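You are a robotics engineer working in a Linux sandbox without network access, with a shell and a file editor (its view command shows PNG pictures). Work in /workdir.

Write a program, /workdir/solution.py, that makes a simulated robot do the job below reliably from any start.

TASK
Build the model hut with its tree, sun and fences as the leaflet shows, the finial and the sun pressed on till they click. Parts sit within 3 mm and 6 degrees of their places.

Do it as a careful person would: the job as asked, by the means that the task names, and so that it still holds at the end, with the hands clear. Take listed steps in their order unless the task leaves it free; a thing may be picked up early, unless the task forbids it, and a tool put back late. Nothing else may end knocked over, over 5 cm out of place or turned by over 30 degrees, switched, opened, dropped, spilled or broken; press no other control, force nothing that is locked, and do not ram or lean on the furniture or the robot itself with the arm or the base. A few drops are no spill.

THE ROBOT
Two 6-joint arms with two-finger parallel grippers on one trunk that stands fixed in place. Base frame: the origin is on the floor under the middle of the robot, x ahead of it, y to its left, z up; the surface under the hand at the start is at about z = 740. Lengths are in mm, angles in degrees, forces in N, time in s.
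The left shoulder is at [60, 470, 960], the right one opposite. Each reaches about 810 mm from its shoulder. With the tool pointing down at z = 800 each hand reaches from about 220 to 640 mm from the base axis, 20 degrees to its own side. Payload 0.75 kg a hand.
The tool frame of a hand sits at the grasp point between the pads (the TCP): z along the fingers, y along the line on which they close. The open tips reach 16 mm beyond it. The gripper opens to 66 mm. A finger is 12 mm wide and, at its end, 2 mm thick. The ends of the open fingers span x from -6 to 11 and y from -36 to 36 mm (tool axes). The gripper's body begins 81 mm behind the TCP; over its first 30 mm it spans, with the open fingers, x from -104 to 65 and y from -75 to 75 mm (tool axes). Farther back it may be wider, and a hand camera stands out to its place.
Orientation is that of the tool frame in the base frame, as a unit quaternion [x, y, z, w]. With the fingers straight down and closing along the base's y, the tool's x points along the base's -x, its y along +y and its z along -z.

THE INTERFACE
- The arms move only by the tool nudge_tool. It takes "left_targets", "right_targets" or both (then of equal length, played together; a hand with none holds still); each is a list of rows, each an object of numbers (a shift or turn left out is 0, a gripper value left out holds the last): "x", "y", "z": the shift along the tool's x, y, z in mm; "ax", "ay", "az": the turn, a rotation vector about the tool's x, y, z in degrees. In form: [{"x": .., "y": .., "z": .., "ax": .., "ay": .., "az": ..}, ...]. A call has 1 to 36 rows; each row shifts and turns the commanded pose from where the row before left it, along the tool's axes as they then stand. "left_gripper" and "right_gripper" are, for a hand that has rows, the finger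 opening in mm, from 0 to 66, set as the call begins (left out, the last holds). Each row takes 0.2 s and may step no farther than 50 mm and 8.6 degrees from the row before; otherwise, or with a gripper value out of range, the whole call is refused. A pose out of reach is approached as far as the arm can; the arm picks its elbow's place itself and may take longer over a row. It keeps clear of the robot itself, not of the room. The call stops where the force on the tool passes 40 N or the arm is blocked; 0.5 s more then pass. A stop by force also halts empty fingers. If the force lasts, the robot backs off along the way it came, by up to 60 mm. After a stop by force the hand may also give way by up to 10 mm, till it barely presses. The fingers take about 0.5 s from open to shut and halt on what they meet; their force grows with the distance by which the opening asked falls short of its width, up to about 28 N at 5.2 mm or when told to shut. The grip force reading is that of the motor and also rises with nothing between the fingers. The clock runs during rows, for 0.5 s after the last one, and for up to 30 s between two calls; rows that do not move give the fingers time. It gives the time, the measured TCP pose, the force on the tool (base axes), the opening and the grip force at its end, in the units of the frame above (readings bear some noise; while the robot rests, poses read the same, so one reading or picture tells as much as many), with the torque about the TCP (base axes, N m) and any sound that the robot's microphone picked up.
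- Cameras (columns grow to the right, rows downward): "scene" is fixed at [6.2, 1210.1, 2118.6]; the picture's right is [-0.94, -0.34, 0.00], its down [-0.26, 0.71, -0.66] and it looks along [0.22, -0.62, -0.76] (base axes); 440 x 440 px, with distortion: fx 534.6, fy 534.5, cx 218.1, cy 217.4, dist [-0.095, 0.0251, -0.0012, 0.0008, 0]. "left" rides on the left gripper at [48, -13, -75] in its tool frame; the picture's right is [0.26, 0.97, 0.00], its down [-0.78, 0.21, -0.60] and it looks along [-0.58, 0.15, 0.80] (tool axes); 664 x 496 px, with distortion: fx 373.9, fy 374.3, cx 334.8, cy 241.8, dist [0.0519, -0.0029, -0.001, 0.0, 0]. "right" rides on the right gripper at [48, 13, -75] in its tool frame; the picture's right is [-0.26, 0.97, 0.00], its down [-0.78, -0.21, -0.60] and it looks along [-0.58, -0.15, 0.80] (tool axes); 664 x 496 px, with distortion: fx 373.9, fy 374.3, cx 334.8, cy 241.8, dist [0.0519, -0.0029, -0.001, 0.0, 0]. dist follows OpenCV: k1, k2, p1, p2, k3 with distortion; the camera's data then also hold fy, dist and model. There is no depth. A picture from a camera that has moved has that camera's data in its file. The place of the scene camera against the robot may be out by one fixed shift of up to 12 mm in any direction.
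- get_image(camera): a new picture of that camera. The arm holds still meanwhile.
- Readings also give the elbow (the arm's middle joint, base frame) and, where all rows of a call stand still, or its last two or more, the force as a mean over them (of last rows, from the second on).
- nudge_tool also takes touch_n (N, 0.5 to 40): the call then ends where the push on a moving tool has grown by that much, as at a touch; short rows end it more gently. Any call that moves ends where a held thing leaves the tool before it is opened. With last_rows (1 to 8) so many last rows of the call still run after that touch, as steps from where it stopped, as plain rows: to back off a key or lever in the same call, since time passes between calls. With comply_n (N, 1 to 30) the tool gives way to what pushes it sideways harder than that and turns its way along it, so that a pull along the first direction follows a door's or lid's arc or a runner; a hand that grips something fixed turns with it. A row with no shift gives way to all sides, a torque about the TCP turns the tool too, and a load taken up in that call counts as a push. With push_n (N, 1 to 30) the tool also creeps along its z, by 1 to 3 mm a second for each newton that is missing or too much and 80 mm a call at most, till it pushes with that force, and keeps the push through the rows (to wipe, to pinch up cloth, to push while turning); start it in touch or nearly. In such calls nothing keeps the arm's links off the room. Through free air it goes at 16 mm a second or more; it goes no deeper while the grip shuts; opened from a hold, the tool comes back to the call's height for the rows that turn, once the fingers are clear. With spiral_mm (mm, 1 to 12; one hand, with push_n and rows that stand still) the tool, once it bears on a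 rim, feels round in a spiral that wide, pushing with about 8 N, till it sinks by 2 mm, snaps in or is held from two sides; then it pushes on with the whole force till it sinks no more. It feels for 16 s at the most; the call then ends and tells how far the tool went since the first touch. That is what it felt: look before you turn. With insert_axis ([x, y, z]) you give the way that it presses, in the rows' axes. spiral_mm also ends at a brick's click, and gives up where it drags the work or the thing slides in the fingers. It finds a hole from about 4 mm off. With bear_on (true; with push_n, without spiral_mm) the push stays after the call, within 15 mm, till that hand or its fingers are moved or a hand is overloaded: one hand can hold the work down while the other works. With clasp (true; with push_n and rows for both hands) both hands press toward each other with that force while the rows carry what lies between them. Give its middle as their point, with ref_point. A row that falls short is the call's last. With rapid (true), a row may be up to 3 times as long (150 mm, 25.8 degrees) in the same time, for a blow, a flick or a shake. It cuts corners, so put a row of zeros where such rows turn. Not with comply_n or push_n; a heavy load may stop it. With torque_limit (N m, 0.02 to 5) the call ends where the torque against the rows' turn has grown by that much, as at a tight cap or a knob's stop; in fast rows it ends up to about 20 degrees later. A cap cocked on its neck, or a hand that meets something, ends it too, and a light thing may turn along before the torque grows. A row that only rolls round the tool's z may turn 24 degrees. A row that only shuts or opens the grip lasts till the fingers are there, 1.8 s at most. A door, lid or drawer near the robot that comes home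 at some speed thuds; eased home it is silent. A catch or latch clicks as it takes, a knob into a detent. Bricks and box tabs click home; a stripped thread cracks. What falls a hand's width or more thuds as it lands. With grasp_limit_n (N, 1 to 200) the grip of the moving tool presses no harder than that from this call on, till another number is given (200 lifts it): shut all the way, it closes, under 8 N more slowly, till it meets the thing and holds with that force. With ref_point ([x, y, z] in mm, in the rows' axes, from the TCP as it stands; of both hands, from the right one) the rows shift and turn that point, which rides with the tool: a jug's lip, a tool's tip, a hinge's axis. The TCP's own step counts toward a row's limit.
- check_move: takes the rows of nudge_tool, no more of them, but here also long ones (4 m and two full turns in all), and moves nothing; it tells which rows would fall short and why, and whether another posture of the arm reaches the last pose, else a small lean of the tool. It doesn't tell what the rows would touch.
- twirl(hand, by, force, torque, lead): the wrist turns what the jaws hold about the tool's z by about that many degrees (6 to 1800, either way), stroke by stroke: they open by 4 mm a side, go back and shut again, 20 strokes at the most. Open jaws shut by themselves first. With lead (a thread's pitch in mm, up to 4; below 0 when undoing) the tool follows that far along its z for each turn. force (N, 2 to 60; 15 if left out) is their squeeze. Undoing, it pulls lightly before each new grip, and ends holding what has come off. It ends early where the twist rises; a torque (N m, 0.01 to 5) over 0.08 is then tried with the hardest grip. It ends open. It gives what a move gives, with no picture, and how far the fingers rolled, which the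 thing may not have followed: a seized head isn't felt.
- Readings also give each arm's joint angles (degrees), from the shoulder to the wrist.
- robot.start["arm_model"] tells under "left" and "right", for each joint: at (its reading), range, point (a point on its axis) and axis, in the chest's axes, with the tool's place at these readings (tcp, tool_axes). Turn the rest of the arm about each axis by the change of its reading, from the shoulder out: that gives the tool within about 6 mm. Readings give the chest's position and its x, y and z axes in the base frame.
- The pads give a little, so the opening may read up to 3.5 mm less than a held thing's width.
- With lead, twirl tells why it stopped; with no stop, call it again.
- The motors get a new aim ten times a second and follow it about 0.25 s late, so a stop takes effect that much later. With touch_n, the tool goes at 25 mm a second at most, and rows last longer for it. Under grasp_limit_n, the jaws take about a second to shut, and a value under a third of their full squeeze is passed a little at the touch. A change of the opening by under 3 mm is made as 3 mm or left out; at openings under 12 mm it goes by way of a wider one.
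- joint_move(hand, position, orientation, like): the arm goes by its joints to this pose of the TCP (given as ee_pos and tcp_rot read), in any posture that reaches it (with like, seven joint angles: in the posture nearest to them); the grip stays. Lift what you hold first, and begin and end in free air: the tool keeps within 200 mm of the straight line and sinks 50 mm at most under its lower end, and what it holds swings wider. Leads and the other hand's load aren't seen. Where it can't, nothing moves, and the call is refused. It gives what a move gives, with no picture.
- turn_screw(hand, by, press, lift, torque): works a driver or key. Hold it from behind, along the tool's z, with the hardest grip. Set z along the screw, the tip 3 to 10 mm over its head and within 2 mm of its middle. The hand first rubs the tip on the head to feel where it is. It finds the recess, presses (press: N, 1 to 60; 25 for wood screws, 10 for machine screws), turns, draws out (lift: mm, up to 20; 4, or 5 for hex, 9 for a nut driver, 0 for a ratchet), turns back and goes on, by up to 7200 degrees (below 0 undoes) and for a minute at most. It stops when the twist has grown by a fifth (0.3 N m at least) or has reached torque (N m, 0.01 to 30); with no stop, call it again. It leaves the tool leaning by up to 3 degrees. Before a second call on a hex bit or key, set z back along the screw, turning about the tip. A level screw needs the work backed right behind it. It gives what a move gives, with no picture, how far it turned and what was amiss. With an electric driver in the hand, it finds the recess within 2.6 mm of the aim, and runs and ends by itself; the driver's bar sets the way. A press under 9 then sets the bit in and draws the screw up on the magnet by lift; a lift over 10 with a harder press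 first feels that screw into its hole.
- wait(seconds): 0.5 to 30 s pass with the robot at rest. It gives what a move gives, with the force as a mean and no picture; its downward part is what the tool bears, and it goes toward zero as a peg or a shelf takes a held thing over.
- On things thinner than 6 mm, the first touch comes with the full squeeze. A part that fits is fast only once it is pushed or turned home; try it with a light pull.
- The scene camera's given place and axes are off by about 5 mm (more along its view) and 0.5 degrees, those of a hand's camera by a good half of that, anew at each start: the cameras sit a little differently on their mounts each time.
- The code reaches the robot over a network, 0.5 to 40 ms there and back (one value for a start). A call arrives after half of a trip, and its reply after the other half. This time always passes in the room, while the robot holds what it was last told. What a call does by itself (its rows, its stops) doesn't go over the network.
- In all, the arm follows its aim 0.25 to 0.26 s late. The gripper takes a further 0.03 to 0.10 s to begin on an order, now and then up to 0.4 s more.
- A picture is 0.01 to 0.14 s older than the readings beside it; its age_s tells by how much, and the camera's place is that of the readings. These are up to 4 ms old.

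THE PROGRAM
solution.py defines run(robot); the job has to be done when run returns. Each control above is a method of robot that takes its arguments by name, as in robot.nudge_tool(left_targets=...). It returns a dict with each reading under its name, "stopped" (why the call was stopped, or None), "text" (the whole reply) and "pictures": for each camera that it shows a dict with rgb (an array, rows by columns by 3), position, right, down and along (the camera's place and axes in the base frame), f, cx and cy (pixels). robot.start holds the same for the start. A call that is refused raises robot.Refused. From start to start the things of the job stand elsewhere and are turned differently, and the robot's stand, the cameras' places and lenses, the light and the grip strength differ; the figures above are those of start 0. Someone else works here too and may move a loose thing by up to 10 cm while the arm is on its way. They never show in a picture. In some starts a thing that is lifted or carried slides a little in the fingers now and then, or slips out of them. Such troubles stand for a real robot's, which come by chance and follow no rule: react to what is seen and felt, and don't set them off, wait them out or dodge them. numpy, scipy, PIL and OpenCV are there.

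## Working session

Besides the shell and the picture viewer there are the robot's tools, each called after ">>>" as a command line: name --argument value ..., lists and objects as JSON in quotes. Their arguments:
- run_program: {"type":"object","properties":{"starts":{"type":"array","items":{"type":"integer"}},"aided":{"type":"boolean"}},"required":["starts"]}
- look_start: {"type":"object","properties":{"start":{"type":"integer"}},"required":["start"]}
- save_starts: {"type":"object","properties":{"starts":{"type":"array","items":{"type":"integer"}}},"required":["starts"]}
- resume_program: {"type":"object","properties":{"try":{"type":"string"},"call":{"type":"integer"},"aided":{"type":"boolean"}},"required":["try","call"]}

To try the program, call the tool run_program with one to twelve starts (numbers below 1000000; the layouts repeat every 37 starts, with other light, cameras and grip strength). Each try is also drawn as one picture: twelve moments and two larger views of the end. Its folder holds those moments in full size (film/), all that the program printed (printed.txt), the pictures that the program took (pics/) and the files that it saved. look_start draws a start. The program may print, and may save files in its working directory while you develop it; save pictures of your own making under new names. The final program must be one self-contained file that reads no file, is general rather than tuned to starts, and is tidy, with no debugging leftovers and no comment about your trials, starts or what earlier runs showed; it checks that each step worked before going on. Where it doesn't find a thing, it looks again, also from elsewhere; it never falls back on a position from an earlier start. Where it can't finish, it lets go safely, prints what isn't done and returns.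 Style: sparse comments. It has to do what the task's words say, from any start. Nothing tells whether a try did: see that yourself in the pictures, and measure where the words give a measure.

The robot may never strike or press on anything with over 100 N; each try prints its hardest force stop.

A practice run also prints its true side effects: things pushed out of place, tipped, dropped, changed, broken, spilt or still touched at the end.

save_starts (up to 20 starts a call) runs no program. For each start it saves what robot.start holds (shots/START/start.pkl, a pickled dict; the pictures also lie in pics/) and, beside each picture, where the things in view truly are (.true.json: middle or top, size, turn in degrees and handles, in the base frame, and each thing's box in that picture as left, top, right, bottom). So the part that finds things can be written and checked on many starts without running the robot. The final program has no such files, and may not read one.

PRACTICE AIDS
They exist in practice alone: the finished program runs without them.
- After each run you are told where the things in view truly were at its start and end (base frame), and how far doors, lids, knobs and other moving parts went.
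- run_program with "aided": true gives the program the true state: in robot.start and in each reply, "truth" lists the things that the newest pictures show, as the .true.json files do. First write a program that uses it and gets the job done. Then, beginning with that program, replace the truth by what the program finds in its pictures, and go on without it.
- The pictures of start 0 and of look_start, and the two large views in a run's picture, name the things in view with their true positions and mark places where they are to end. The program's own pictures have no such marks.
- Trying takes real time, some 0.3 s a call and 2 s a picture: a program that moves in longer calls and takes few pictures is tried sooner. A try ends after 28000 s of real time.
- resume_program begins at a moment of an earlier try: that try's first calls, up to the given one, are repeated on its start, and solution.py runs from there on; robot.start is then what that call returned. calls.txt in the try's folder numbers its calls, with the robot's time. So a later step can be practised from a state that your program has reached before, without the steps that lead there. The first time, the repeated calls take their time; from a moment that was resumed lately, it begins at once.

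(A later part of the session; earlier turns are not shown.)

View /workdir/v/a.png

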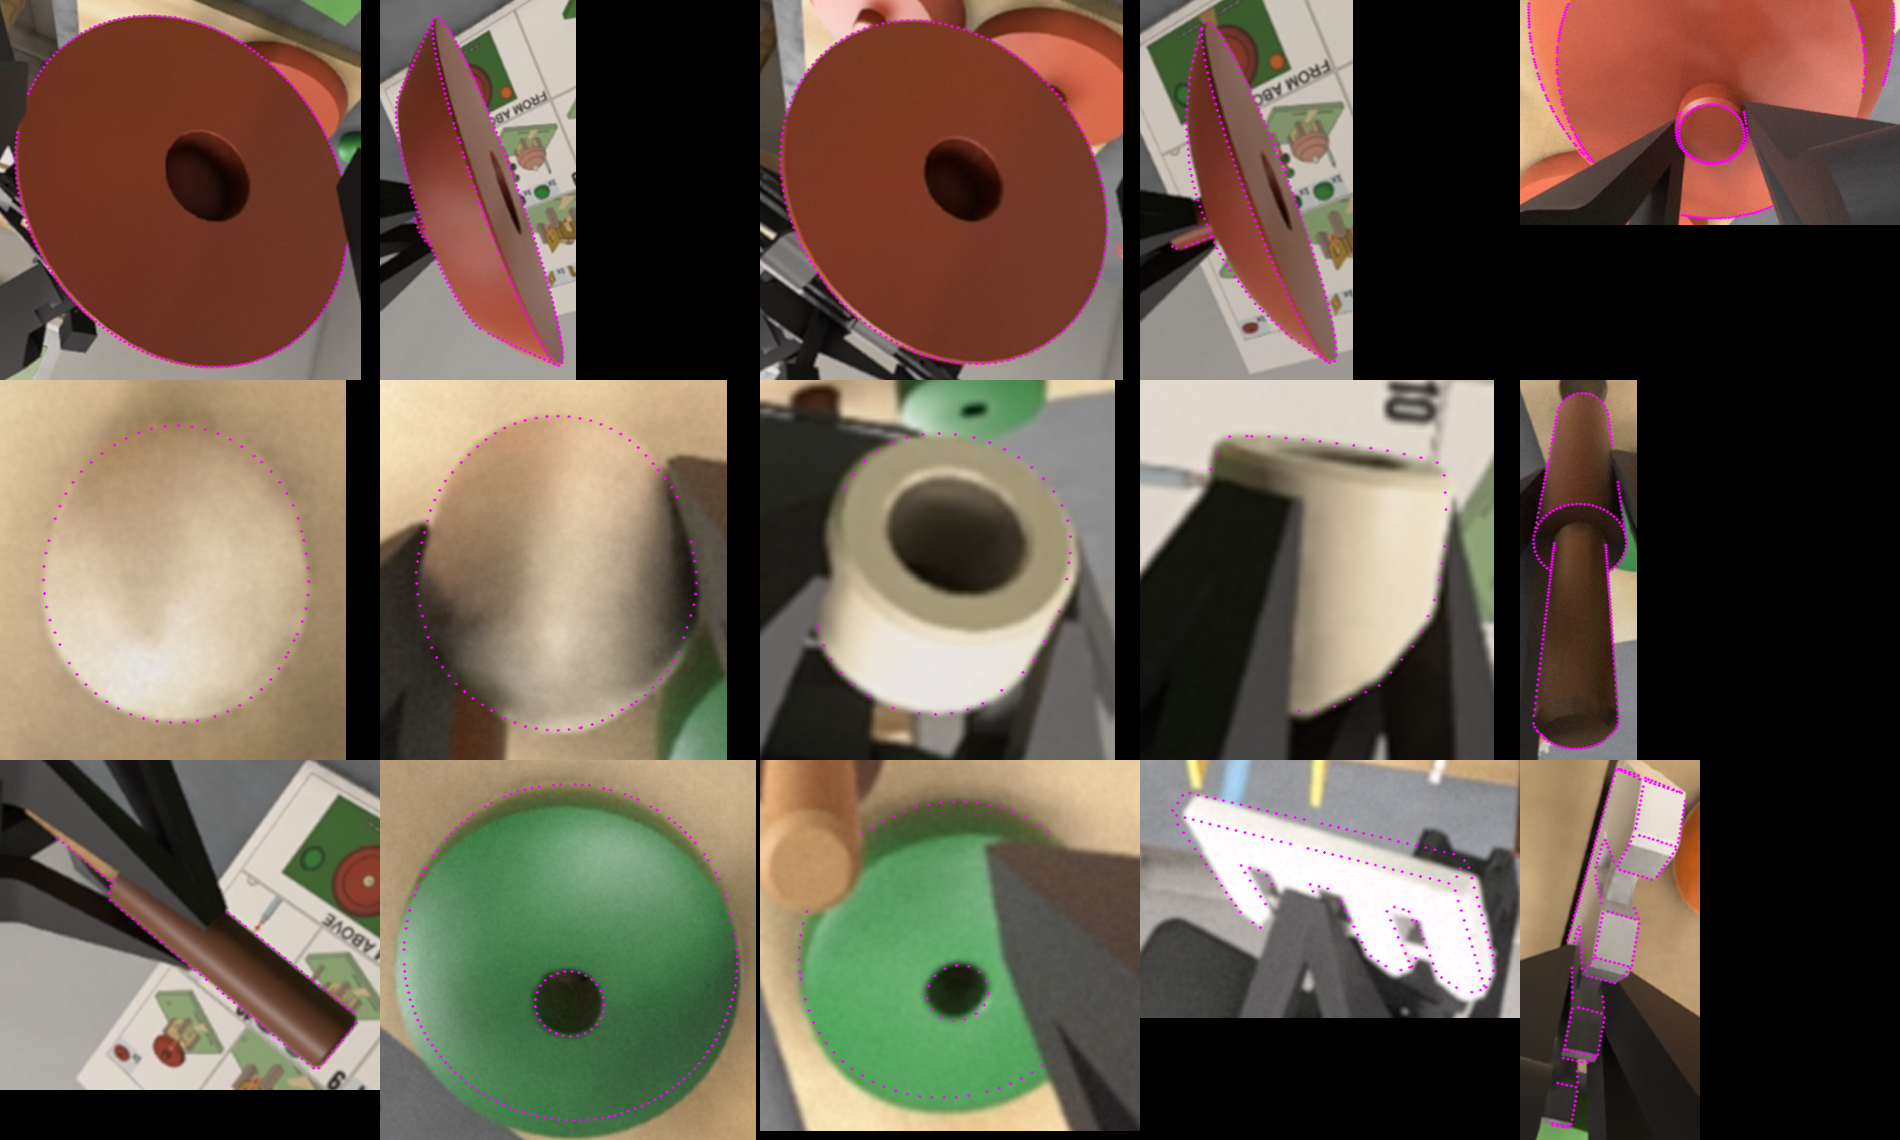

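```bash
cd /workdir && cat src/c_arm.py src/g_hand.py src/z_debug.py
```

```text
# ---------------------------------------------------------------- arms

LINKS = [((0, 0, 0), 2), ((0, 0, 0), 1), ((59.55, 0, 300), 1), ((0, 0, 300), 2), ((0, 0, 0), 1), ((0, 0, 0), 2)]
HAND_LENGTH = 199.75
JOINT_LOW = np.array([-150, -60, 18, -165, 12, -171])
JOINT_HIGH = np.array([150, 67, 165, 165, 121, 171])
STRETCH = 594
# Friction lets a joint rest anywhere in a band round its command.
BAND = np.array([0.33, 2.0, 0.85, 0.28, 0.45, 0.33])
BAND_MIDDLE = np.array([0, 0.5, 0, 0, 0.15, 0])
STIFFNESS = np.array([150, 265, 227, 78, 37, 10]) * DEG
OFFSET, SAG, BASE, TIP, DRIFT, MOUNT = (slice(*s) for s in ((0, 6), (6, 10), (10, 16), (16, 22), (22, 28), (28, 34)))
ARM_SIGMA = np.r_[[2.5] * 6, 0.1, 0.2, 0.8, 0.8, [6] * 3, [0.5] * 3, [0.4] * 3, [0.2] * 3,
                  [0.3] * 3, [0.1] * 3, [2.6] * 3, [0.35] * 3]
FINGER_TIP = 16.41


def chain(shoulder, q):
    T, out = frame(shoulder), []
    for (offset, axis), a in zip(LINKS, q):
        c, s = math.cos(a * DEG), math.sin(a * DEG)
        T = T @ frame(offset, ((c, -s, 0), (s, c, 0), (0, 0, 1)) if axis == 2 else ((c, 0, s), (0, 1, 0), (-s, 0, c)))
        out.append(T)
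    return out + [T @ frame((0, 0, HAND_LENGTH))]


def solve(shoulder, T):
    x, y, z = T[:3, 3] - HAND_LENGTH * T[:3, 2] - shoulder
    r = math.hypot(x, y)
    bend = math.acos(min(1, max(-1, (r * r + z * z - 305.85 ** 2 - 300 ** 2) / (2 * 305.85 * 300))))
    lean = math.atan2(r, z) - math.atan2(300 * math.sin(bend), 305.85 + 300 * math.cos(bend))
    waist = math.atan2(y, x)
    c, s, cp, sp = math.cos(waist), math.sin(waist), math.cos(lean + bend), math.sin(lean + bend)
    W = np.array([[c * cp, s * cp, -sp], [-s, c, 0], [c * sp, s * sp, cp]]) @ T[:3, :3]
    wrist = math.atan2(W[1, 2], W[0, 2]), math.acos(min(1, max(-1, W[2, 2]))), math.atan2(W[2, 1], -W[2, 0])
    return np.array([waist, lean, bend, *wrist]) / DEG + (0, -11.227, 11.227, 0, 0, 0)


def joint_twists(links):
    axes = np.array([T[:3, axis] for T, (_, axis) in zip(links, LINKS)])
    return np.c_[np.cross([T[:3, 3] for T in links[:6]], axes) * DEG, axes].T


def weight_torques(links):
    masses = [(1.0, links[2][:3, 3], 1), (0.8, links[3][:3, 3], 2), (0.6, carry(links[6], (0, 0, -110)), 4)]
    J = joint_twists(links) / DEG
    return np.array([sum(-0.01 * m * (J[2, j] + np.cross(J[3:, j], p * DEG)[2]) for m, p, last in masses if j <= last)
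                     for j in range(1, 5)])


def finger_section(depth):
    """Extent in x and y of a finger, measured from its pad, this far behind its tip."""
    knuckle = np.interp(depth, (42, 56, 72, 82), (0, 8, 5, 0))
    return (max(-1.35 - 0.359 * depth, -27), min(8.33 + 0.207 * depth + knuckle, 28), min(2.69 + 0.415 * depth, 24))


def finger_shape(side):
    shape = Shape('black')

    def at(x, y, depth):
        return np.array([[x, side * y, FINGER_TIP - depth]])

    lines = [(at(9.16, 4.35, 4), at(15.78, 17.63, 36), (0.5, 0.5 * side, 0.7)),
             (at(6.8, 0, 0), at(0.15, 0, 0), (0, -0.7 * side, 0.7)),
             (at(-2.79, 0.4, 4), at(-22.89, 5.94, 60), (-0.7, -0.7 * side, 0))]
    facing = np.array([9, 0, -9])
    for A, B, outward in lines:
        shape.add(A, B, outward + facing, outward - facing, SMOOTH)
    for depths in ((-0.6, 42), (42, 56, 75)):
        corners = []
        for d in depths:
            x0, x1, thick = finger_section(d)
            corners += [at(x, y, d) for x in (x0 - 0.8, x1 + 0.8) for y in (0.1 * d - 0.2, thick + 0.8)]
        shape.block(np.vstack(corners))
    return shape


def finger_balls():
    balls = []
    for d in (1, 4, 8, 13, 19, 26, 34, 43, 53, 64, 76, 88):
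        x0, x1, thick = finger_section(d)
        r = min(thick / 2, 5)
        for x in np.linspace(x0 + r, x1 - r, 3 if d < 30 else 5):
            balls += [(x, y, FINGER_TIP - d, r) for y in ((r,) if d < 10 else (r + 0.05 * d, thick - r))]
    return np.array(balls)


FINGER_BALLS = finger_balls()
BODY_BALLS = np.array([(x, y, z, 12) for x in (-13, 13) for y in np.linspace(-65, 65, 10) for z in (-92, -110)]
                      + [(54, y, -84, 15) for y in (-13, 13)] + [(34, 0, -94, 14), (-45, 0, -122, 20)]
                      + [(-82, y, z, 24) for y in (-10, 10) for z in (-112, -130)]
                      + [(0, 0, z, 38) for z in (-135, -165, -200)], float)


def hand_balls(gap):
    finger = FINGER_BALLS + (0, gap / 2, 0, 0)
    return np.vstack([finger, finger * (1, -1, 1, 1), BODY_BALLS])


def moved(T, balls):
    return np.c_[carry(T, balls[:, :3]), balls[:, 3]]


class Arm:
    """One arm: its readings, its command, and the model that turns readings into the true pose."""

    def __init__(self, side, robot, at):
        self.side, self.robot, self.at = side, robot, at
        self.sign = 1 if side == 'left' else -1
        self.shoulder = np.array([60.0, 470 * self.sign, 960])
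        self.par = np.zeros(len(ARM_SIGMA))
        self.note(robot.start)
        self.command = self.reading
        self.mount = inv(self.reading) @ camera_pose(robot.start['pictures'][side])
        self.band_middle, self.band_side = BAND_MIDDLE.copy(), np.zeros(6)
        self.seen_from, self.held, self.opening, self.other = self.q, None, 66, None
        self.balance = np.ones(3, np.float32)

    def note(self, reply):
        x, y, z, w = unit(np.array(reply[self.side + '_tcp_rot'], float))
        self.reading = frame(reply[self.side + '_ee_pos'],
                             rot(unit(np.array([x, y, z])) * 2 * math.atan2(math.hypot(x, y, z), w) / DEG))
        self.q = solve(self.shoulder, self.reading)
        self.gap = reply[self.side + '_finger_gap']
        self.reply = reply

    def base(self):
        return frame(self.shoulder) @ twist(self.par[BASE]) @ frame(-self.shoulder)

    def error(self, q):
        load = weight_torques(chain(self.shoulder, q))
        return self.par[OFFSET] + np.r_[0, self.par[SAG] * load, 0], load

    def pose(self, q=None):
        q = self.q if q is None else q
        return self.base() @ chain(self.shoulder, q + self.error(q)[0])[6] @ twist(self.par[TIP] + self.par[DRIFT])

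    def jacobian(self, size, q=None):
        q = self.q if q is None else q
        error, load = self.error(q)
        links = chain(self.shoulder, q + error)
        J = np.zeros((6, len(self.par)))
        J[:, OFFSET] = adjoint(self.base()) @ joint_twists(links)
        J[:, SAG] = J[:, 1:5] * load
        J[:, BASE] = adjoint(frame(self.shoulder))
        J[:, TIP] = J[:, DRIFT] = adjoint(self.base() @ links[6])
        full = np.zeros((6, size))
        full[:, self.at] = J
        return full

    def eye(self):
        return self.mount @ twist(self.par[MOUNT])

    def joints(self, T, exact=True):
        """Joint readings that put the tool truly at T, or None where it is out of reach."""
        T = inv(self.base()) @ T @ inv(twist(self.par[TIP] + self.par[DRIFT]))
        if norm(T[:3, 3] - HAND_LENGTH * T[:3, 2] - self.shoulder) > STRETCH + 7 * exact:
            return None
        true = solve(self.shoulder, T)
        q = true - self.par[OFFSET]
        if exact:
            q = true - self.error(q)[0]
        return q if (q > JOINT_LOW - 2 * exact).all() and (q < JOINT_HIGH + 2 * exact).all() else None

    def balls(self, q=None, gap=None):
        q = self.q if q is None else q
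        links = chain(self.shoulder, q + self.par[OFFSET])
        forearm = np.linspace(links[2][:3, 3], links[3][:3, 3], 6)
        return np.vstack([moved(self.base() @ links[6], hand_balls(self.gap if gap is None else gap)), level(forearm, 45)])

    def send(self, poses, gap=None, rest=0, **options):
        rows, last = [], self.command
        for T in poses:
            step = untwist(inv(last) @ T)
            n = int(max(norm(step[:3]) / 49, norm(step[3:]) / 8.5)) + 1
            for A, B in itertools.pairwise([blend(last, T, k / n) for k in range(n + 1)]):
                rows.append(dict(zip(('x', 'y', 'z', 'ax', 'ay', 'az'), map(float, untwist(inv(A) @ B)))))
            last = T
        rows += [{'x': 0.0}] * rest
        if gap is not None:
            self.opening = options[self.side + '_gripper'] = float(np.clip(gap, 0, 66))
        for k in range(0, len(rows), 36):
            self.note(self.robot.nudge_tool(**{self.side + '_targets': rows[k:k + 36]}, **options))
            self.other.note(self.reply)
            if self.reply['stopped'] or 'out of reach' in self.reply['text']:
                self.command, self.band_side = self.reading, np.zeros(6)
                return False
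        self.command = last
        return True

    def follow(self, path, force=None, learn=0.7, **options):
        """Goes through joint positions, leading each joint across its friction band."""
        poses, q = [], self.q
        for target in path:
            self.band_side = np.clip(self.band_side + (target - q) / 0.06, -1, 1)
            q = target
            aim = q - self.band_middle + self.band_side * BAND / 2
            if force is not None:
                links = chain(self.shoulder, q)
                J = adjoint(frame(-links[6][:3, 3])) @ joint_twists(links)
                aim = aim + J[:3].T @ force / DEG / 1000 / STIFFNESS
            aim[2] = max(aim[2], 16)
            poses.append(chain(self.shoulder, aim)[6])
        done = self.send(poses, **options)
        if done and force is None:
            self.band_middle = np.clip(self.band_middle + learn * (self.q - q), BAND_MIDDLE - 2, BAND_MIDDLE + 2)
        return done

    def line(self, T, step=12, **options):
        A = self.pose()
        way = untwist(inv(A) @ T)
        n = int(max(norm(way[:3]) / step, norm(way[3:]) / 5)) + 1
        path = [self.joints(blend(A, T, k / n)) for k in range(1, n + 1)]
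        if path[-1] is None:
            raise Trouble('out of reach')
        return self.follow([q for q in path if q is not None], **options)

    def sweep(self, stations, **options):
        path, q = [], self.q
        for target in stations:
            way = untwist(inv(chain(self.shoulder, q)[6]) @ chain(self.shoulder, target)[6])
            pace = 28 if self.held else 36
            n = int(max(norm(way[:3]) / pace, norm(way[3:]) / 7, np.abs(target - q).max() / 7.5)) + 2
            shares = np.cumsum(np.r_[0.5, np.ones(n - 1), 0.4])
            path += [q + (target - q) * w for w in shares / shares[-1]]
            q = target
        return self.follow(path, **options)

    def grip(self, gap, rest=3):
        return self.send([], gap, rest)


def camera_pose(picture):
    U, _, V = np.linalg.svd(np.c_[picture['right'], picture['down'], picture['along']])
    return frame(picture['position'], U @ V)


# ---------------------------------------------------------------- handling

IN_HAND = np.array([1.2, 0.5, 1.2, 1.2, 3.0, 1.2])
SLIDE = np.array([0.5, 0.1, 0.5, 0.3, 1.2, 0.3])


class Handler(Surveyor):
    """Takes parts and sets them down."""

    def settle(self, arm, T, within=0.6, tries=3, **options):
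        for _ in range(tries):
            if not arm.line(T, rest=1, **options):
                return False
            if norm(arm.pose()[:3, 3] - T[:3, 3]) < within:
                break
        return True

    def respin(self, part, spin):
        part.T = part.T @ spin
        A = np.eye(self.world.size)
        A[part.at, part.at] = adjoint(inv(spin))
        self.world.cov = A @ self.world.cov @ A.T

    def take(self, part, grasp):
        arm, world = grasp.arm, self.world
        self.park(arm.other)
        self.respin(part, grasp.start)
        T = part.pose() @ grasp.tool
        rise = clear_height(part.shape, part.pose(), T)
        self.travel(arm, arm.joints(frame(backwards(T) * rise) @ T), grasp.open_start)
        if self.see(arm, [part]).get(part, 0) < part.kind.seen:
            raise Trouble('the %s is not where it was' % part.kind.name)
        T = part.pose() @ grasp.tool
        arm.line(frame(backwards(T) * (rise - 6)) @ T)
        arm.line(frame(backwards(T) * 3) @ T, step=8)
        self.settle(arm, T, 1.0, 2)
        hold = inv(arm.pose()) @ part.pose()
        arm.grip(0, 5)
        if abs(arm.gap - grasp.width + 1.5) > 4:
            raise Trouble('the grip missed the %s' % part.kind.name)
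        site = carry(grasp.tool, PAD)
        if part.kind.turns:
            hold = hold @ frame(site) @ turn(swing(hold[1, :3], grasp.tool[:3, 1]).T) @ frame(-site)
        hold[1, 3] -= carry(hold, site)[1]
        world.put(part, arm.pose() @ hold, IN_HAND, arm, arm.pose() @ frame(PAD))
        arm.held = part
        arm.line(raised(arm.pose(), 14), step=5)
        arm.line(raised(arm.pose(), 26), rest=1)
        return self.see(arm, [part]).get(part, 0)

    def let_go(self, arm, opening, rise):
        arm.grip(opening, 4)
        arm.held = None
        T = arm.pose()
        arm.line(frame(backwards(T) * rise) @ T, step=7, rest=1)
import pickle, time, os
np.set_printoptions(precision=2, suppress=True, linewidth=220)
LOG = open('log.txt', 'w', buffering=1); T0 = time.time(); COUNT = [0, 0]
def log(*a): print('%4d %4.0f' % (COUNT[1], time.time() - T0), *a, file=LOG)
def dump(w):
    ix = lambda p: None if p is None else ('a', w.arms.index(p)) if isinstance(p, Arm) else ('b', w.bodies.index(p))
    return dict(arms=[{k: (ix(v) if k == 'held' else {a: b for a, b in v.items() if a != 'pictures'} if k == 'reply' else v.copy() if hasattr(v, 'copy') else v) for k, v in vars(a).items() if k not in ('robot', 'other')} for a in w.arms],
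                bodies=[(ix(b.parent), b.T, (b.placed, b.sure)) for b in w.bodies], cov=w.cov.copy(), leaflet=w.leaflet and w.leaflet[1])
def undump(w, d):
    ix = lambda p: None if p is None else (w.arms if p[0] == 'a' else w.bodies)[p[1]]
    for a, v in zip(w.arms, d['arms']): vars(a).update(v); a.held = ix(v['held']); a.par = a.par.copy()
    for b, (p, T, placed) in zip(w.bodies, d['bodies']): b.parent, b.T, (b.placed, b.sure) = ix(p), T, placed or (False, False)
    w.cov = d['cov'].copy()
    if d['leaflet'] is not None: w.leaflet = (LEAFLET, d['leaflet'])
class Counting:
    def __init__(s, robot): s.r, s.start, s.Refused = robot, robot.start, robot.Refused
    def __getattr__(s, name):
        def call(**k):
            r = getattr(s.r, name)(**k); COUNT[1] += 1
            if name != 'get_image' and (r.get('stopped') or 'out of reach' in r['text'] or 'click' in r['text'] or 'thud' in r['text'] or 'push_n' in k):
                log('REPLY', r.get('stopped'), [l for l in r['text'].split('\n') if not l.startswith(('left_', 'right_', 'chest', 't:'))])
            return r
        return call
os.makedirs('dbg', exist_ok=True)
_picture = Surveyor.picture
def picture(self, arm):
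    data = self.robot.get_image(camera=arm.side)['pictures'][arm.side]; COUNT[0] += 1
    p = Picture(arm, data); p.n = COUNT[0]
    d = dump(self.world); d['cov'] = d['cov'].astype(np.float32)
    pickle.dump(dict(side=arm.side, data=data, state=d), open('dbg/%03d.pkl' % p.n, 'wb'))
    return p
Surveyor.picture = picture
_see = Surveyor.see
def see(self, arm, bodies=(), *a, **k):
    r = _see(self, arm, bodies, *a, **k); p = self.last
    log('pic', p.n, arm.side, ' '.join('%s:%.2f' % (b.kind.name, v) for b, v in r.items()))
    pickle.dump([(b.pose() if b.T is not None else None) for b in self.world.bodies] + [p.pose(), arm.eye()], open('dbg/%03d.fit' % p.n, 'wb'))
    return r
Surveyor.see = see
def checkpoint(self, name):
    pickle.dump(dump(self.world), open('dbg/%s.state' % name, 'wb')); log('CHECKPOINT', name, 'call', COUNT[1])
def resume(self, path):
    undump(self.world, pickle.load(open(path, 'rb')))
    for a in self.arms: a.note(self.robot.start)
```

```bash
cd /workdir && cat src/d_vision.py
```

```text
# ---------------------------------------------------------------- pictures

# Hue from and to, saturation from and to, brightness from and to (the table being 1).
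COLOURS = {'lawn': [(75, 113, 0.28, 1, 0.15, 9)], 'leaf': [(110, 160, 0.22, 1, 0.15, 9)], 'red': [(-12, 19, 0.22, 1, 0.4, 9)],
           'brown': [(8, 29, 0.27, 0.9, 0.17, 1.6)], 'olive': [(0, 68, 0.25, 0.9, 0.15, 1.3)], 'orange': [(14, 34, 0.52, 1, 0.7, 9)],
           'wood': [(26, 60, 0.24, 0.58, 0.6, 9)], 'yellow': [(34, 66, 0.53, 1, 0.3, 9), (49, 66, 0.33, 1, 1.3, 9)],
           'blue': [(170, 222, 0.11, 0.7, 0.3, 9)], 'white': [(-60, 300, 0, 0.17, 1.15, 9)], 'pale': [(-60, 300, 0, 0.24, 0.6, 9)],
           'cream': [(20, 70, 0.05, 0.3, 1.0, 9)], 'black': [(-60, 300, 0, 0.4, 0, 0.62)]}
# The lawn's glow shifts the colour of what stands on it.
TINTED = {'brown': 'olive', 'white': 'pale'}
PALM = (Shape('black').block(np.vstack([level(rect(56, 160), z) for z in (-62, -200)]))
        .block(np.vstack([level(rect(46, 50, 52), z) for z in (-60, -105)])))
FINGERS = {side: finger_shape(side) for side in (-1, 1)}


class Picture:
    def __init__(self, arm, data):
        self.arm, self.rgb, self.gap = arm, data['rgb'], arm.gap
        self.q = solve(arm.shoulder, camera_pose(data) @ inv(arm.mount))
        self.smooth = cv2.GaussianBlur(self.rgb.astype(np.float32), (0, 0), 0.6)
        self.focal = np.array([data['f'], data.get('fy', data['f'])])
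        self.centre = np.array([data['cx'], data['cy']])
        self.distortion = np.array(data.get('dist', [0] * 5), float)
        self.size = np.array(self.rgb.shape[1::-1])
        self.hsv, self.masks = None, {}

    def pose(self):
        return self.arm.pose(self.q) @ self.arm.eye()

    def pixels(self, P):
        z = np.maximum(P[:, 2], 1)
        x, y = P[:, 0] / z, P[:, 1] / z
        r2 = np.minimum(x * x + y * y, 2.5)
        k1, k2, p1, p2, _ = self.distortion
        k = 1 + r2 * (k1 + k2 * r2)
        return np.c_[x * k + 2 * p1 * x * y + p2 * (r2 + 2 * x * x),
                     y * k + p1 * (r2 + 2 * y * y) + 2 * p2 * x * y] * self.focal + self.centre

    def project(self, P):
        return self.pixels(carry(inv(self.pose()), P))

    def inside(self, uv, margin=4):
        return ((uv > margin) & (uv < self.size - 1 - margin)).all(1)

    def ground(self, uv, z):
        K = np.array([[self.focal[0], 0, self.centre[0]], [0, self.focal[1], self.centre[1]], [0, 0, 1]])
        flat = cv2.undistortPoints(np.asarray(uv, float).reshape(-1, 1, 2), K, self.distortion).reshape(-1, 2)
        T = self.pose()
        rays = level(flat, 1) @ T[:3, :3].T
        return T[:3, 3] + rays * ((z - T[2, 3]) / np.minimum(rays[:, 2], -1e-3))[:, None]

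    def table_colour(self):
        uv = np.mgrid[4:self.size[0]:8, 4:self.size[1]:8].reshape(2, -1).T
        P, rgb = self.ground(uv, TABLE), self.smooth[uv[:, 1], uv[:, 0]]
        top = rgb.max(1)
        plain = (P[:, 0] > 320) & (P[:, 0] < 950) & (np.abs(P[:, 1]) < 680) & (top > 72) & (top < 225) & (np.ptp(rgb, axis=1) < 0.2 * top)
        return rgb[plain]

    def mask(self, colour):
        if self.hsv is None:
            table = self.table_colour()
            grey = np.median(table[:, 1]) if len(table) > 150 else 130
            self.hsv = cv2.cvtColor(cv2.GaussianBlur(self.smooth, (0, 0), 0.6)
                                    / self.arm.balance / np.float32(np.clip(grey, 100, 190)), cv2.COLOR_RGB2HSV)
            self.hsv[..., 0] = (self.hsv[..., 0] + 60) % 360 - 60
        if colour not in self.masks:
            self.masks[colour] = np.max([cv2.inRange(self.hsv, box[::2].copy(), box[1::2].copy()) for box in np.array(COLOURS[colour], float)], 0) // 255
        return self.masks[colour]

    def outlines(self, shape, T):
        """The convex outline of each block of a shape, in pixels."""
        T = inv(self.pose()) @ T
        blocks = [carry(T, P) for P in shape.corners]
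        return [cv2.convexHull(self.pixels(P[P[:, 2] > 10]).astype(np.float32))[:, 0] for P in blocks if (P[:, 2] > 10).sum() > 2]

    def fingers(self):
        eye = inv(self.arm.eye())
        return [(FINGERS[side], eye @ frame((0, side * self.gap / 2, 0))) for side in (-1, 1)]

    def profiles(self, image, uv, normal, offsets):
        along = np.c_[-normal[:, 1], normal[:, 0]]
        return sum(cv2.remap(image, ((uv + k * along)[:, None] + offsets[None, :, None] * normal[:, None]).astype(np.float32),
                             None, cv2.INTER_CUBIC, borderMode=cv2.BORDER_REPLICATE) for k in (-1, 0, 1)) / 3

    def sharp_edges(self, marks, reach):
        """For each mark, how far along its normal the nearest strong edge lies (nan for none)."""
        offsets = np.arange(-reach - 1, reach + 1.01, 0.5)
        colour = self.profiles(self.smooth, marks.uv, marks.normal, offsets)
        change = colour[:, 2:] - colour[:, :-2]
        strength = np.where((marks.kind == RIM)[:, None] & (change.sum(2) > 0), 0, norm(change))
        offsets, middle = offsets[1:-1], strength[:, 1:-1]
        peak = (middle >= strength[:, :-2]) & (middle > strength[:, 2:]) & (middle > 5)
        score = np.where(peak, middle ** 0.7 * np.exp(-0.5 * (offsets[1:-1] / (0.7 * reach)) ** 2), 0)
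        k, i = score.argmax(1) + 1, np.arange(len(score))
        a, b, c = strength[i, k - 1], strength[i, k], strength[i, k + 1]
        return np.where(score.max(1) > 0, offsets[k] + 0.25 * (a - c) / np.minimum(a - 2 * b + c, -1e-6), np.nan)

    def colour_edges(self, marks, colour, reach):
        """The same for the place where the colour ends, which can be told from much farther off."""
        offsets = np.arange(-int(reach) - 3.5, int(reach) + 4)
        total = np.cumsum(self.profiles(self.mask(colour).astype(np.float32), marks.uv, marks.normal, offsets), 1)
        drop = (2 * total[:, 3:-3] - total[:, :-6] - total[:, 6:]) / 3
        offsets = offsets[3:-3] + 0.5
        score = np.where(drop > 0.55, drop * np.exp(-0.5 * (offsets / (0.8 * reach)) ** 2), 0)
        return np.where((score.max(1) > 0) & marks.outline & marks.painted, offsets[score.argmax(1)], np.nan)

    def colour_shift(self, marks, colour, reach):
        """The same by the one shift of all marks that best puts the colour inside them."""
        used = marks.outline & marks.painted
        if used.sum() < 8:
            return np.full(marks.count, np.nan)
        uv, normal = (v[used][::1 + used.sum() // 120] for v in (marks.uv, marks.normal))
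        depth = np.clip(0.07 * np.sqrt(np.abs(np.linalg.eigvalsh(np.cov(uv.T))[0])), 1.5, 7)
        soft = cv2.GaussianBlur(self.mask(colour).astype(np.float32), (0, 0), depth * 0.7)
        steps = np.linspace(-reach, reach, 2 * int(reach / max(2, depth / 2)) + 1)
        shifts = np.array(list(itertools.product(steps, steps)))
        inner, outer = (cv2.remap(soft, ((uv + k * normal)[None] + shifts[:, None]).astype(np.float32), None, cv2.INTER_LINEAR,
                                  borderMode=cv2.BORDER_REPLICATE) for k in (-depth, depth))
        score = (inner - outer).mean(1) * np.exp(-0.3 * (norm(shifts) / reach) ** 2)
        return marks.normal @ shifts[score.argmax()] if score.max() > 0.1 else np.full(marks.count, np.nan)


class Marks:
    """Points along the edges of a shape that a picture should show; T takes the shape into the camera's frame."""

    def __init__(self, picture, shape, T, screens, floor=-np.inf, spacing=4):
        E = shape.edges
        to_eye = unit(inv(T)[:3, 3] - E[:, :3])
        f1, f2 = (to_eye * E[:, 6:9]).sum(1), (to_eye * E[:, 9:12]).sum(1)
        outline = ((f1 > 0) != (f2 > 0)) & (E[:, 12] != RIM)
        shown = np.where(E[:, 12] == RIM, f1 > 0.15, outline | ((E[:, 12] == CREASE) & (f1 > 0)))
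        e = np.flatnonzero(shown & (E[:, :3] @ T[2, :3] + T[2, 3] > 15) & (E[:, 3:6] @ T[2, :3] + T[2, 3] > 15))
        length = np.minimum(norm(picture.pixels(carry(T, E[e, :3])) - picture.pixels(carry(T, E[e, 3:6]))), 600) + 1e-9
        total = np.r_[0, np.cumsum(length)]
        at = np.arange(spacing / 2, total[-1], spacing)
        k = np.searchsorted(total, at) - 1
        share, e, length = (at - total[k]) / length[k], e[k], length[k]
        local = E[e, :3] + share[:, None] * (E[e, 3:6] - E[e, :3])
        both = E[e, 6:9] + E[e, 9:12]
        grazing = unit(np.cross(E[e, 3:6] - E[e, :3], inv(T)[:3, 3] - local))
        outward = np.where(outline[e, None], grazing * np.sign((grazing * both).sum(1, keepdims=True)), unit(both))
        rounding = shape.bevel * (E[e, 12:13] == CREASE)
        local = local + rounding * (outward - 2 * both / np.maximum((both * both).sum(1, keepdims=True), 0.5))
        P = carry(T, local)
        uv = picture.pixels(P)
        keep = picture.inside(uv) & (local[:, 2] > floor) & ((length < 12) | (np.minimum(share, 1 - share) * length > 1.5))
        for screen, S in screens:
            if keep.any():
                back = inv(S)
                keep[keep] = ~screen.hides(back[:3, 3], carry(back, P[keep]))
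        e, P, self.local, self.uv = e[keep], P[keep], local[keep], uv[keep]
        self.edge, self.share, self.scale = e, share[keep], picture.focal[0] / P[:, 2]
        self.kind, self.outline, self.painted = E[e, 12], outline[e], E[e, 13] > 0
        self.blur = np.where(self.outline | (self.kind == RIM), 0.08, 0.1 + 0.45 * shape.bevel) * self.scale
        gradient = np.stack([(picture.pixels(P + 0.01 * T[:3, k]) - self.uv) / 0.01 for k in range(3)], 2)
        along = unit(np.einsum('nij,nj->ni', gradient, E[e, 3:6] - E[e, :3]))
        normal = np.c_[along[:, 1], -along[:, 0]]
        outward = np.where((self.kind == RIM)[:, None], E[e, 9:12], E[e, 6:9] + E[e, 9:12])
        self.normal = normal * np.where(np.einsum('ni,nij,nj->n', normal, gradient, outward) < 0, -1, 1)[:, None]
        pull = np.einsum('ni,nij->nj', self.normal, gradient)
        self.rows = np.c_[pull, np.cross(self.local, pull) * DEG]
        self.count = len(e)
        self.alone = np.ones(len(e), bool)

    def support(self, picture, colour):
        """How well the picture bears the marks out, from 0 to 1."""
        hit = np.abs(picture.sharp_edges(self, 3)) < np.maximum(1, 0.25 * self.scale + self.blur)
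        inner, outer = ((self.uv + k * self.normal).round().astype(int).T[::-1] for k in (-2.5, 2.5))
        weight = np.where(self.outline | (self.kind == RIM), 1, 0.3) * np.where(self.alone, 1, 0.2)
        weight = weight * np.where(picture.mask('black')[tuple(outer)] & self.outline, 0.4, 1)
        paint = picture.mask(TINTED.get(colour, colour))[tuple(inner)][self.outline & self.painted]
        return np.average(hit, weights=weight) * (min(1, 0.3 + 1.4 * paint.mean()) if len(paint) > 8 else 1)


def single_out(all_marks):
    """Flags the marks that have another edge so near that the two could be mixed up."""
    uv, normal, outline = (np.concatenate([getattr(m, name) for m in all_marks]) for name in ('uv', 'normal', 'outline'))
    owner = np.concatenate([np.full(m.count, k) for k, m in enumerate(all_marks)])
    pairs = cKDTree(uv).query_pairs(3.6, output_type='ndarray')
    i, j = np.r_[pairs, pairs[:, ::-1]].T
    beside = np.abs(((uv[j] - uv[i]) * normal[i]).sum(1)) > 0.9
    alone = np.ones(len(uv), bool)
    alone[i[(owner[i] != owner[j]) | (beside & (outline[j] | ~outline[i]))]] = False
    for k, marks in enumerate(all_marks):
        marks.alone = alone[owner == k]


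# ---------------------------------------------------------------- the world

FLAT = np.array([1, 1, 0, 0, 0, 1.0])
MODEL_ERROR = np.diag(np.r_[[0.1] * 3, [0.06] * 3] ** 2)


class Body:
    def __init__(self, kind, at=None, parent=None, T=None):
        self.kind, self.shape, self.at, self.parent, self.T = kind, kind.shape, at, parent, T
        self.placed = self.sure = False

    def pose(self):
        return self.T if self.parent is None else self.parent.pose() @ self.T

    def jacobian(self, size):
        J = np.zeros((6, size)) if self.parent is None else self.parent.jacobian(size)
        if self.at:
            J[:, self.at] += adjoint(self.pose())
        return J


class World:
    """A Kalman filter over the errors of both arms and the poses of all things, fed with edges from pictures."""

    def __init__(self, robot):
        n = len(ARM_SIGMA)
        self.arms = [Arm(side, robot, slice(k * n, (k + 1) * n)) for k, side in enumerate(('left', 'right'))]
        self.arms[0].other, self.arms[1].other = self.arms[1], self.arms[0]
        kinds = [LAWN, TRAY, TRAY] + [entry[0] for entry in PACKING]
        self.bodies = [Body(kind, slice(2 * n + 6 * k, 2 * n + 6 * k + 6)) for k, kind in enumerate(kinds)]
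        self.lawn, self.parts = self.bodies[0], self.bodies[3:]
        self.trays = {'left': self.bodies[1], 'right': self.bodies[2]}
        self.size = 2 * n + 6 * len(kinds)
        self.cov = np.diag(np.r_[ARM_SIGMA, ARM_SIGMA, np.zeros(6 * len(kinds))] ** 2)
        self.leaflet = None

    def known(self):
        return [b for b in self.bodies if b.T is not None]

    def put(self, body, T, sigma, parent=None, axes=None):
        """Sets a body's pose afresh; sigma is about its own axes, or about those of the frame axes."""
        body.parent, body.T = parent, T if parent is None else inv(parent.pose()) @ T
        self.cov[body.at, :] = self.cov[:, body.at] = 0
        self.loosen(body, sigma, axes)

    def loosen(self, body, sigma, axes=None):
        A = np.eye(6) if axes is None else adjoint(inv(body.pose()) @ axes)
        self.cov[body.at, body.at] += A @ np.diag(np.square(sigma)) @ A.T

    def spread(self, body, other=None):
        """Standard deviations of a body's pose in its own axes, against another body or arm."""
        J = body.jacobian(self.size) - (0 if other is None else other.jacobian(self.size))
        J = adjoint(inv(body.pose())) @ J
        return np.sqrt(np.maximum(np.diag(J @ self.cov @ J.T), 0))

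    def save(self):
        return [a.par.copy() for a in self.arms], [(b.parent, b.T) for b in self.bodies], self.cov.copy()

    def restore(self, saved, shift=None):
        for arm, par in zip(self.arms, saved[0]):
            arm.par = par + (0 if shift is None else shift[arm.at])
        for body, (parent, T) in zip(self.bodies, saved[1]):
            body.parent, body.T = parent, T if shift is None or T is None else T @ twist(shift[body.at])
        self.cov = saved[2].copy()

    def drift(self, arm, q):
        keep = math.exp(-norm(q - arm.seen_from) / 30)
        at = slice(arm.at.start + DRIFT.start, arm.at.start + DRIFT.stop)
        self.cov[at, :] *= keep
        self.cov[:, at] *= keep
        self.cov[at, at] += np.diag((1 - keep ** 2) * ARM_SIGMA[DRIFT] ** 2)
        arm.par[DRIFT] *= keep
        arm.seen_from = q

    def screens(self, picture):
        back = inv(picture.pose())
        other = picture.arm.other
        hand = back @ other.pose()
        return ([(b.shape, back @ b.pose()) for b in self.known()] + picture.fingers()
                + [(FINGERS[side], hand @ frame((0, side * other.gap / 2, 0))) for side in (-1, 1)] + [(PALM, hand)])

    def marks(self, picture, body, screens=None):
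        screens = self.screens(picture) if screens is None else screens
        T = inv(picture.pose()) @ body.pose()
        direction = unit(carry(T, body.shape.middle))
        half = math.asin(min(1, body.shape.radius / norm(carry(T, body.shape.middle)))) / DEG
        near = []
        for shape, S in screens:
            middle = carry(S, shape.middle)
            if norm(middle) < shape.radius or angle(middle, direction) < half + math.asin(shape.radius / norm(middle)) / DEG:
                near.append((shape, S))
        sunk = -body.T[2, 3] if body.parent in self.bodies[:3] else 0
        return Marks(picture, body.shape, T, near if body.at else [], sunk + 3 if sunk > 5 else -np.inf)

    def sightings(self, picture, bodies):
        arm = picture.arm
        camera = arm.jacobian(self.size, picture.q)
        camera[:, arm.at.start + MOUNT.start:arm.at.start + MOUNT.stop] = adjoint(picture.pose())
        screens = self.screens(picture)
        found = [(body, self.marks(picture, body, screens)) for body in bodies]
        found = [(body, marks) for body, marks in found if marks.count >= 10]
        if found:
            single_out([marks for _, marks in found])
        return [(body, marks, adjoint(inv(body.pose())) @ (body.jacobian(self.size) - camera)) for body, marks in found]

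    def align(self, picture, bodies):
        saved, shift, gain = self.save(), np.zeros(self.size), np.eye(self.size)
        doubt = {}
        for body, marks, J in self.sightings(picture, bodies):
            doubt[body] = 3 * np.percentile(np.sqrt(np.abs((marks.rows @ (J @ self.cov @ J.T) * marks.rows).sum(1))), 80)
        widest = max(doubt.values(), default=0)
        for limit in (70, 20, 13, 9, 6, 4, 3, 2, 2):
            if not doubt or (widest < 9 if limit == 70 else limit > max(4, widest / 2)):
                continue
            terms = []
            for body, marks, J in self.sightings(picture, doubt):
                reach = max(2, min(limit, math.ceil(doubt[body])))
                if reach <= 4:
                    offset = np.where(marks.alone, picture.sharp_edges(marks, reach), np.nan)
                elif limit == 70:
                    offset, reach = picture.colour_shift(marks, body.shape.colour, reach), max(5, reach / 2)
                else:
                    offset = picture.colour_edges(marks, body.shape.colour, reach)
                found = np.isfinite(offset)
                terms.append((marks.rows[found], offset[found] + marks.rows[found] @ (J @ shift), J, reach, marks.blur[found]))
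            for scale in (1, 0.5, 0.25, 0.25):
                H, g = np.zeros((self.size, self.size)), np.zeros(self.size)
                for rows, offset, J, reach, blur in terms:
                    miss = (offset - rows @ (J @ shift)) / np.hypot(scale * reach, blur)
                    weight = 1 / (1 + miss ** 2) / (max(0.6, reach / 2.5) ** 2 + 4 * blur ** 2)
                    h = rows.T @ (rows * weight[:, None])
                    soften = np.linalg.inv(np.eye(6) + h @ MODEL_ERROR)
                    H += J.T @ soften @ h @ J
                    g += J.T @ soften @ rows.T @ (weight * offset)
                gain = np.eye(self.size) + saved[2] @ H
                shift = np.linalg.solve(gain, saved[2] @ g)
            self.restore(saved, shift)
        cov = np.linalg.solve(gain, saved[2])
        self.cov = (cov + cov.T) / 2
        return {body: marks.support(picture, body.shape.colour) for body, marks, _ in self.sightings(picture, doubt)}

    def update(self, picture, bodies):
        """Fits the bodies to the picture, leaving out those that it does not bear out; gives each one's support."""
        self.drift(picture.arm, picture.q)
        saved, bodies, support = self.save(), [b for b in bodies if b.T is not None], {}
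        while bodies:
            result = self.align(picture, bodies)
            support.update(result)
            good = [b for b in result if result[b] >= b.kind.seen]
            if len(good) == len(result):
                break
            self.restore(saved)
            bodies = good
        return support

    def see_fingers(self, picture):
        arm = picture.arm
        now, arm.q = arm.q, picture.q
        fingers = [Body(Kind('finger', FINGERS[side], 1), None, arm, frame((0, side * picture.gap / 2, 0))) for side in (-1, 1)]
        saved = self.save()
        good = min(self.align(picture, fingers).values(), default=0) > 0.85
        if not good:
            self.restore(saved)
        arm.q = now
        return good

    def attempt(self, picture, body, T, sigma, parent=None, axes=None):
        """Tries a guess at a body's pose against a picture; gives the support and the state that goes with it."""
        saved = self.save()
        self.put(body, T, sigma, parent, axes)
        support = self.align(picture, [body]).get(body, 0)
        result = self.save()
        self.restore(saved)
        return support, result

    def plan_view(self, pictures, z, colours):
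        """Votes of the pictures over a 4 mm grid at height z: the sum of the weights of the colours seen there."""
        grid = np.mgrid[150:800:4, -800:800:4]
        P, votes, count = level(grid.reshape(2, -1).T, z), 0, 1e-3
        for picture in pictures:
            uv = picture.project(P).round().astype(int)
            inside = picture.inside(uv, 0)
            u, v = uv[inside].T
            vote, seen = np.zeros((2, len(P)))
            seen[inside] = 1 - picture.mask('black')[v, u]
            vote[inside] = sum(weight * picture.mask(colour)[v, u].astype(float) for colour, weight in colours.items()) - 1
            votes, count = votes + vote * seen, count + seen
        return (votes / count).reshape(grid.shape[1:]).astype(np.float32), grid

    def best_place(self, pictures, z, colours, box, yaws, side=0, open_behind=False):
        """Where the box holds the most votes and has the fewest round it."""
        votes, grid = self.plan_view(pictures, z, colours)
        patch = np.mgrid[-248:249:4, -248:249:4].transpose(1, 2, 0)
        best = (-np.inf,)
        for yaw in yaws:
            local = patch @ rz(yaw)[:2, :2]
            outside = np.maximum(box[:2] - local, local - box[2:]).max(2)
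            border = (outside < 24) & ((local[..., 0] < box[2]) | (not open_behind))
            template = np.where(outside < 0, 1, np.where(border, -1, 0)).astype(np.float32)
            score = cv2.filter2D(votes, -1, template, borderType=cv2.BORDER_CONSTANT) - 1e4 * (grid[1] * side < 0)
            at = np.unravel_index(score.argmax(), score.shape)
            best = max(best, (score[at], grid[0][at], grid[1][at], yaw))
        return frame((best[1], best[2], z), rz(best[3]))

    def find_board(self, body, pictures, z, colours, yaws, side=0):
        half = body.shape.points.max(0)[:2]
        place = self.best_place(pictures, z, colours, np.r_[-half, half], yaws, side)
        guesses = [place @ turn(rz(half_turn)) for half_turn in ((0,) if side else (0, 180))]
        doubt = 8 + 3 * self.spread(Body(body.kind, None, pictures[0].arm, EYE))[3:].max()
        results = [self.attempt(picture, body, T, FLAT * (doubt, doubt, 0, 0, 0, 4)) for T in guesses for picture in pictures
                   if picture.inside(picture.project(T[None, :3, 3]), 20).all()]
        support, state = max(results, key=lambda r: r[0], default=(0, None))
        if support >= body.kind.seen:
            self.restore(state)
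        return support >= body.kind.seen

    def find_lawn(self, pictures):
        return self.find_board(self.lawn, pictures, TABLE + 26, {'lawn': 2}, range(0, 180, 5))

    def find_tray(self, side, pictures):
        colours = {'wood': 2, 'yellow': 1.2, 'red': 1.2, 'leaf': 1.2, 'brown': 0.6}
        return self.find_board(self.trays[side], pictures, TABLE + 18, colours, range(-30, 31, 3), 1 if side == 'left' else -1)



    def find_leaflet(self, pictures):
        self.leaflet = LEAFLET, self.best_place(pictures, TABLE, {'white': 2}, np.array([0, -216, 24, 216]), range(-20, 21, 2), 0, True)
```

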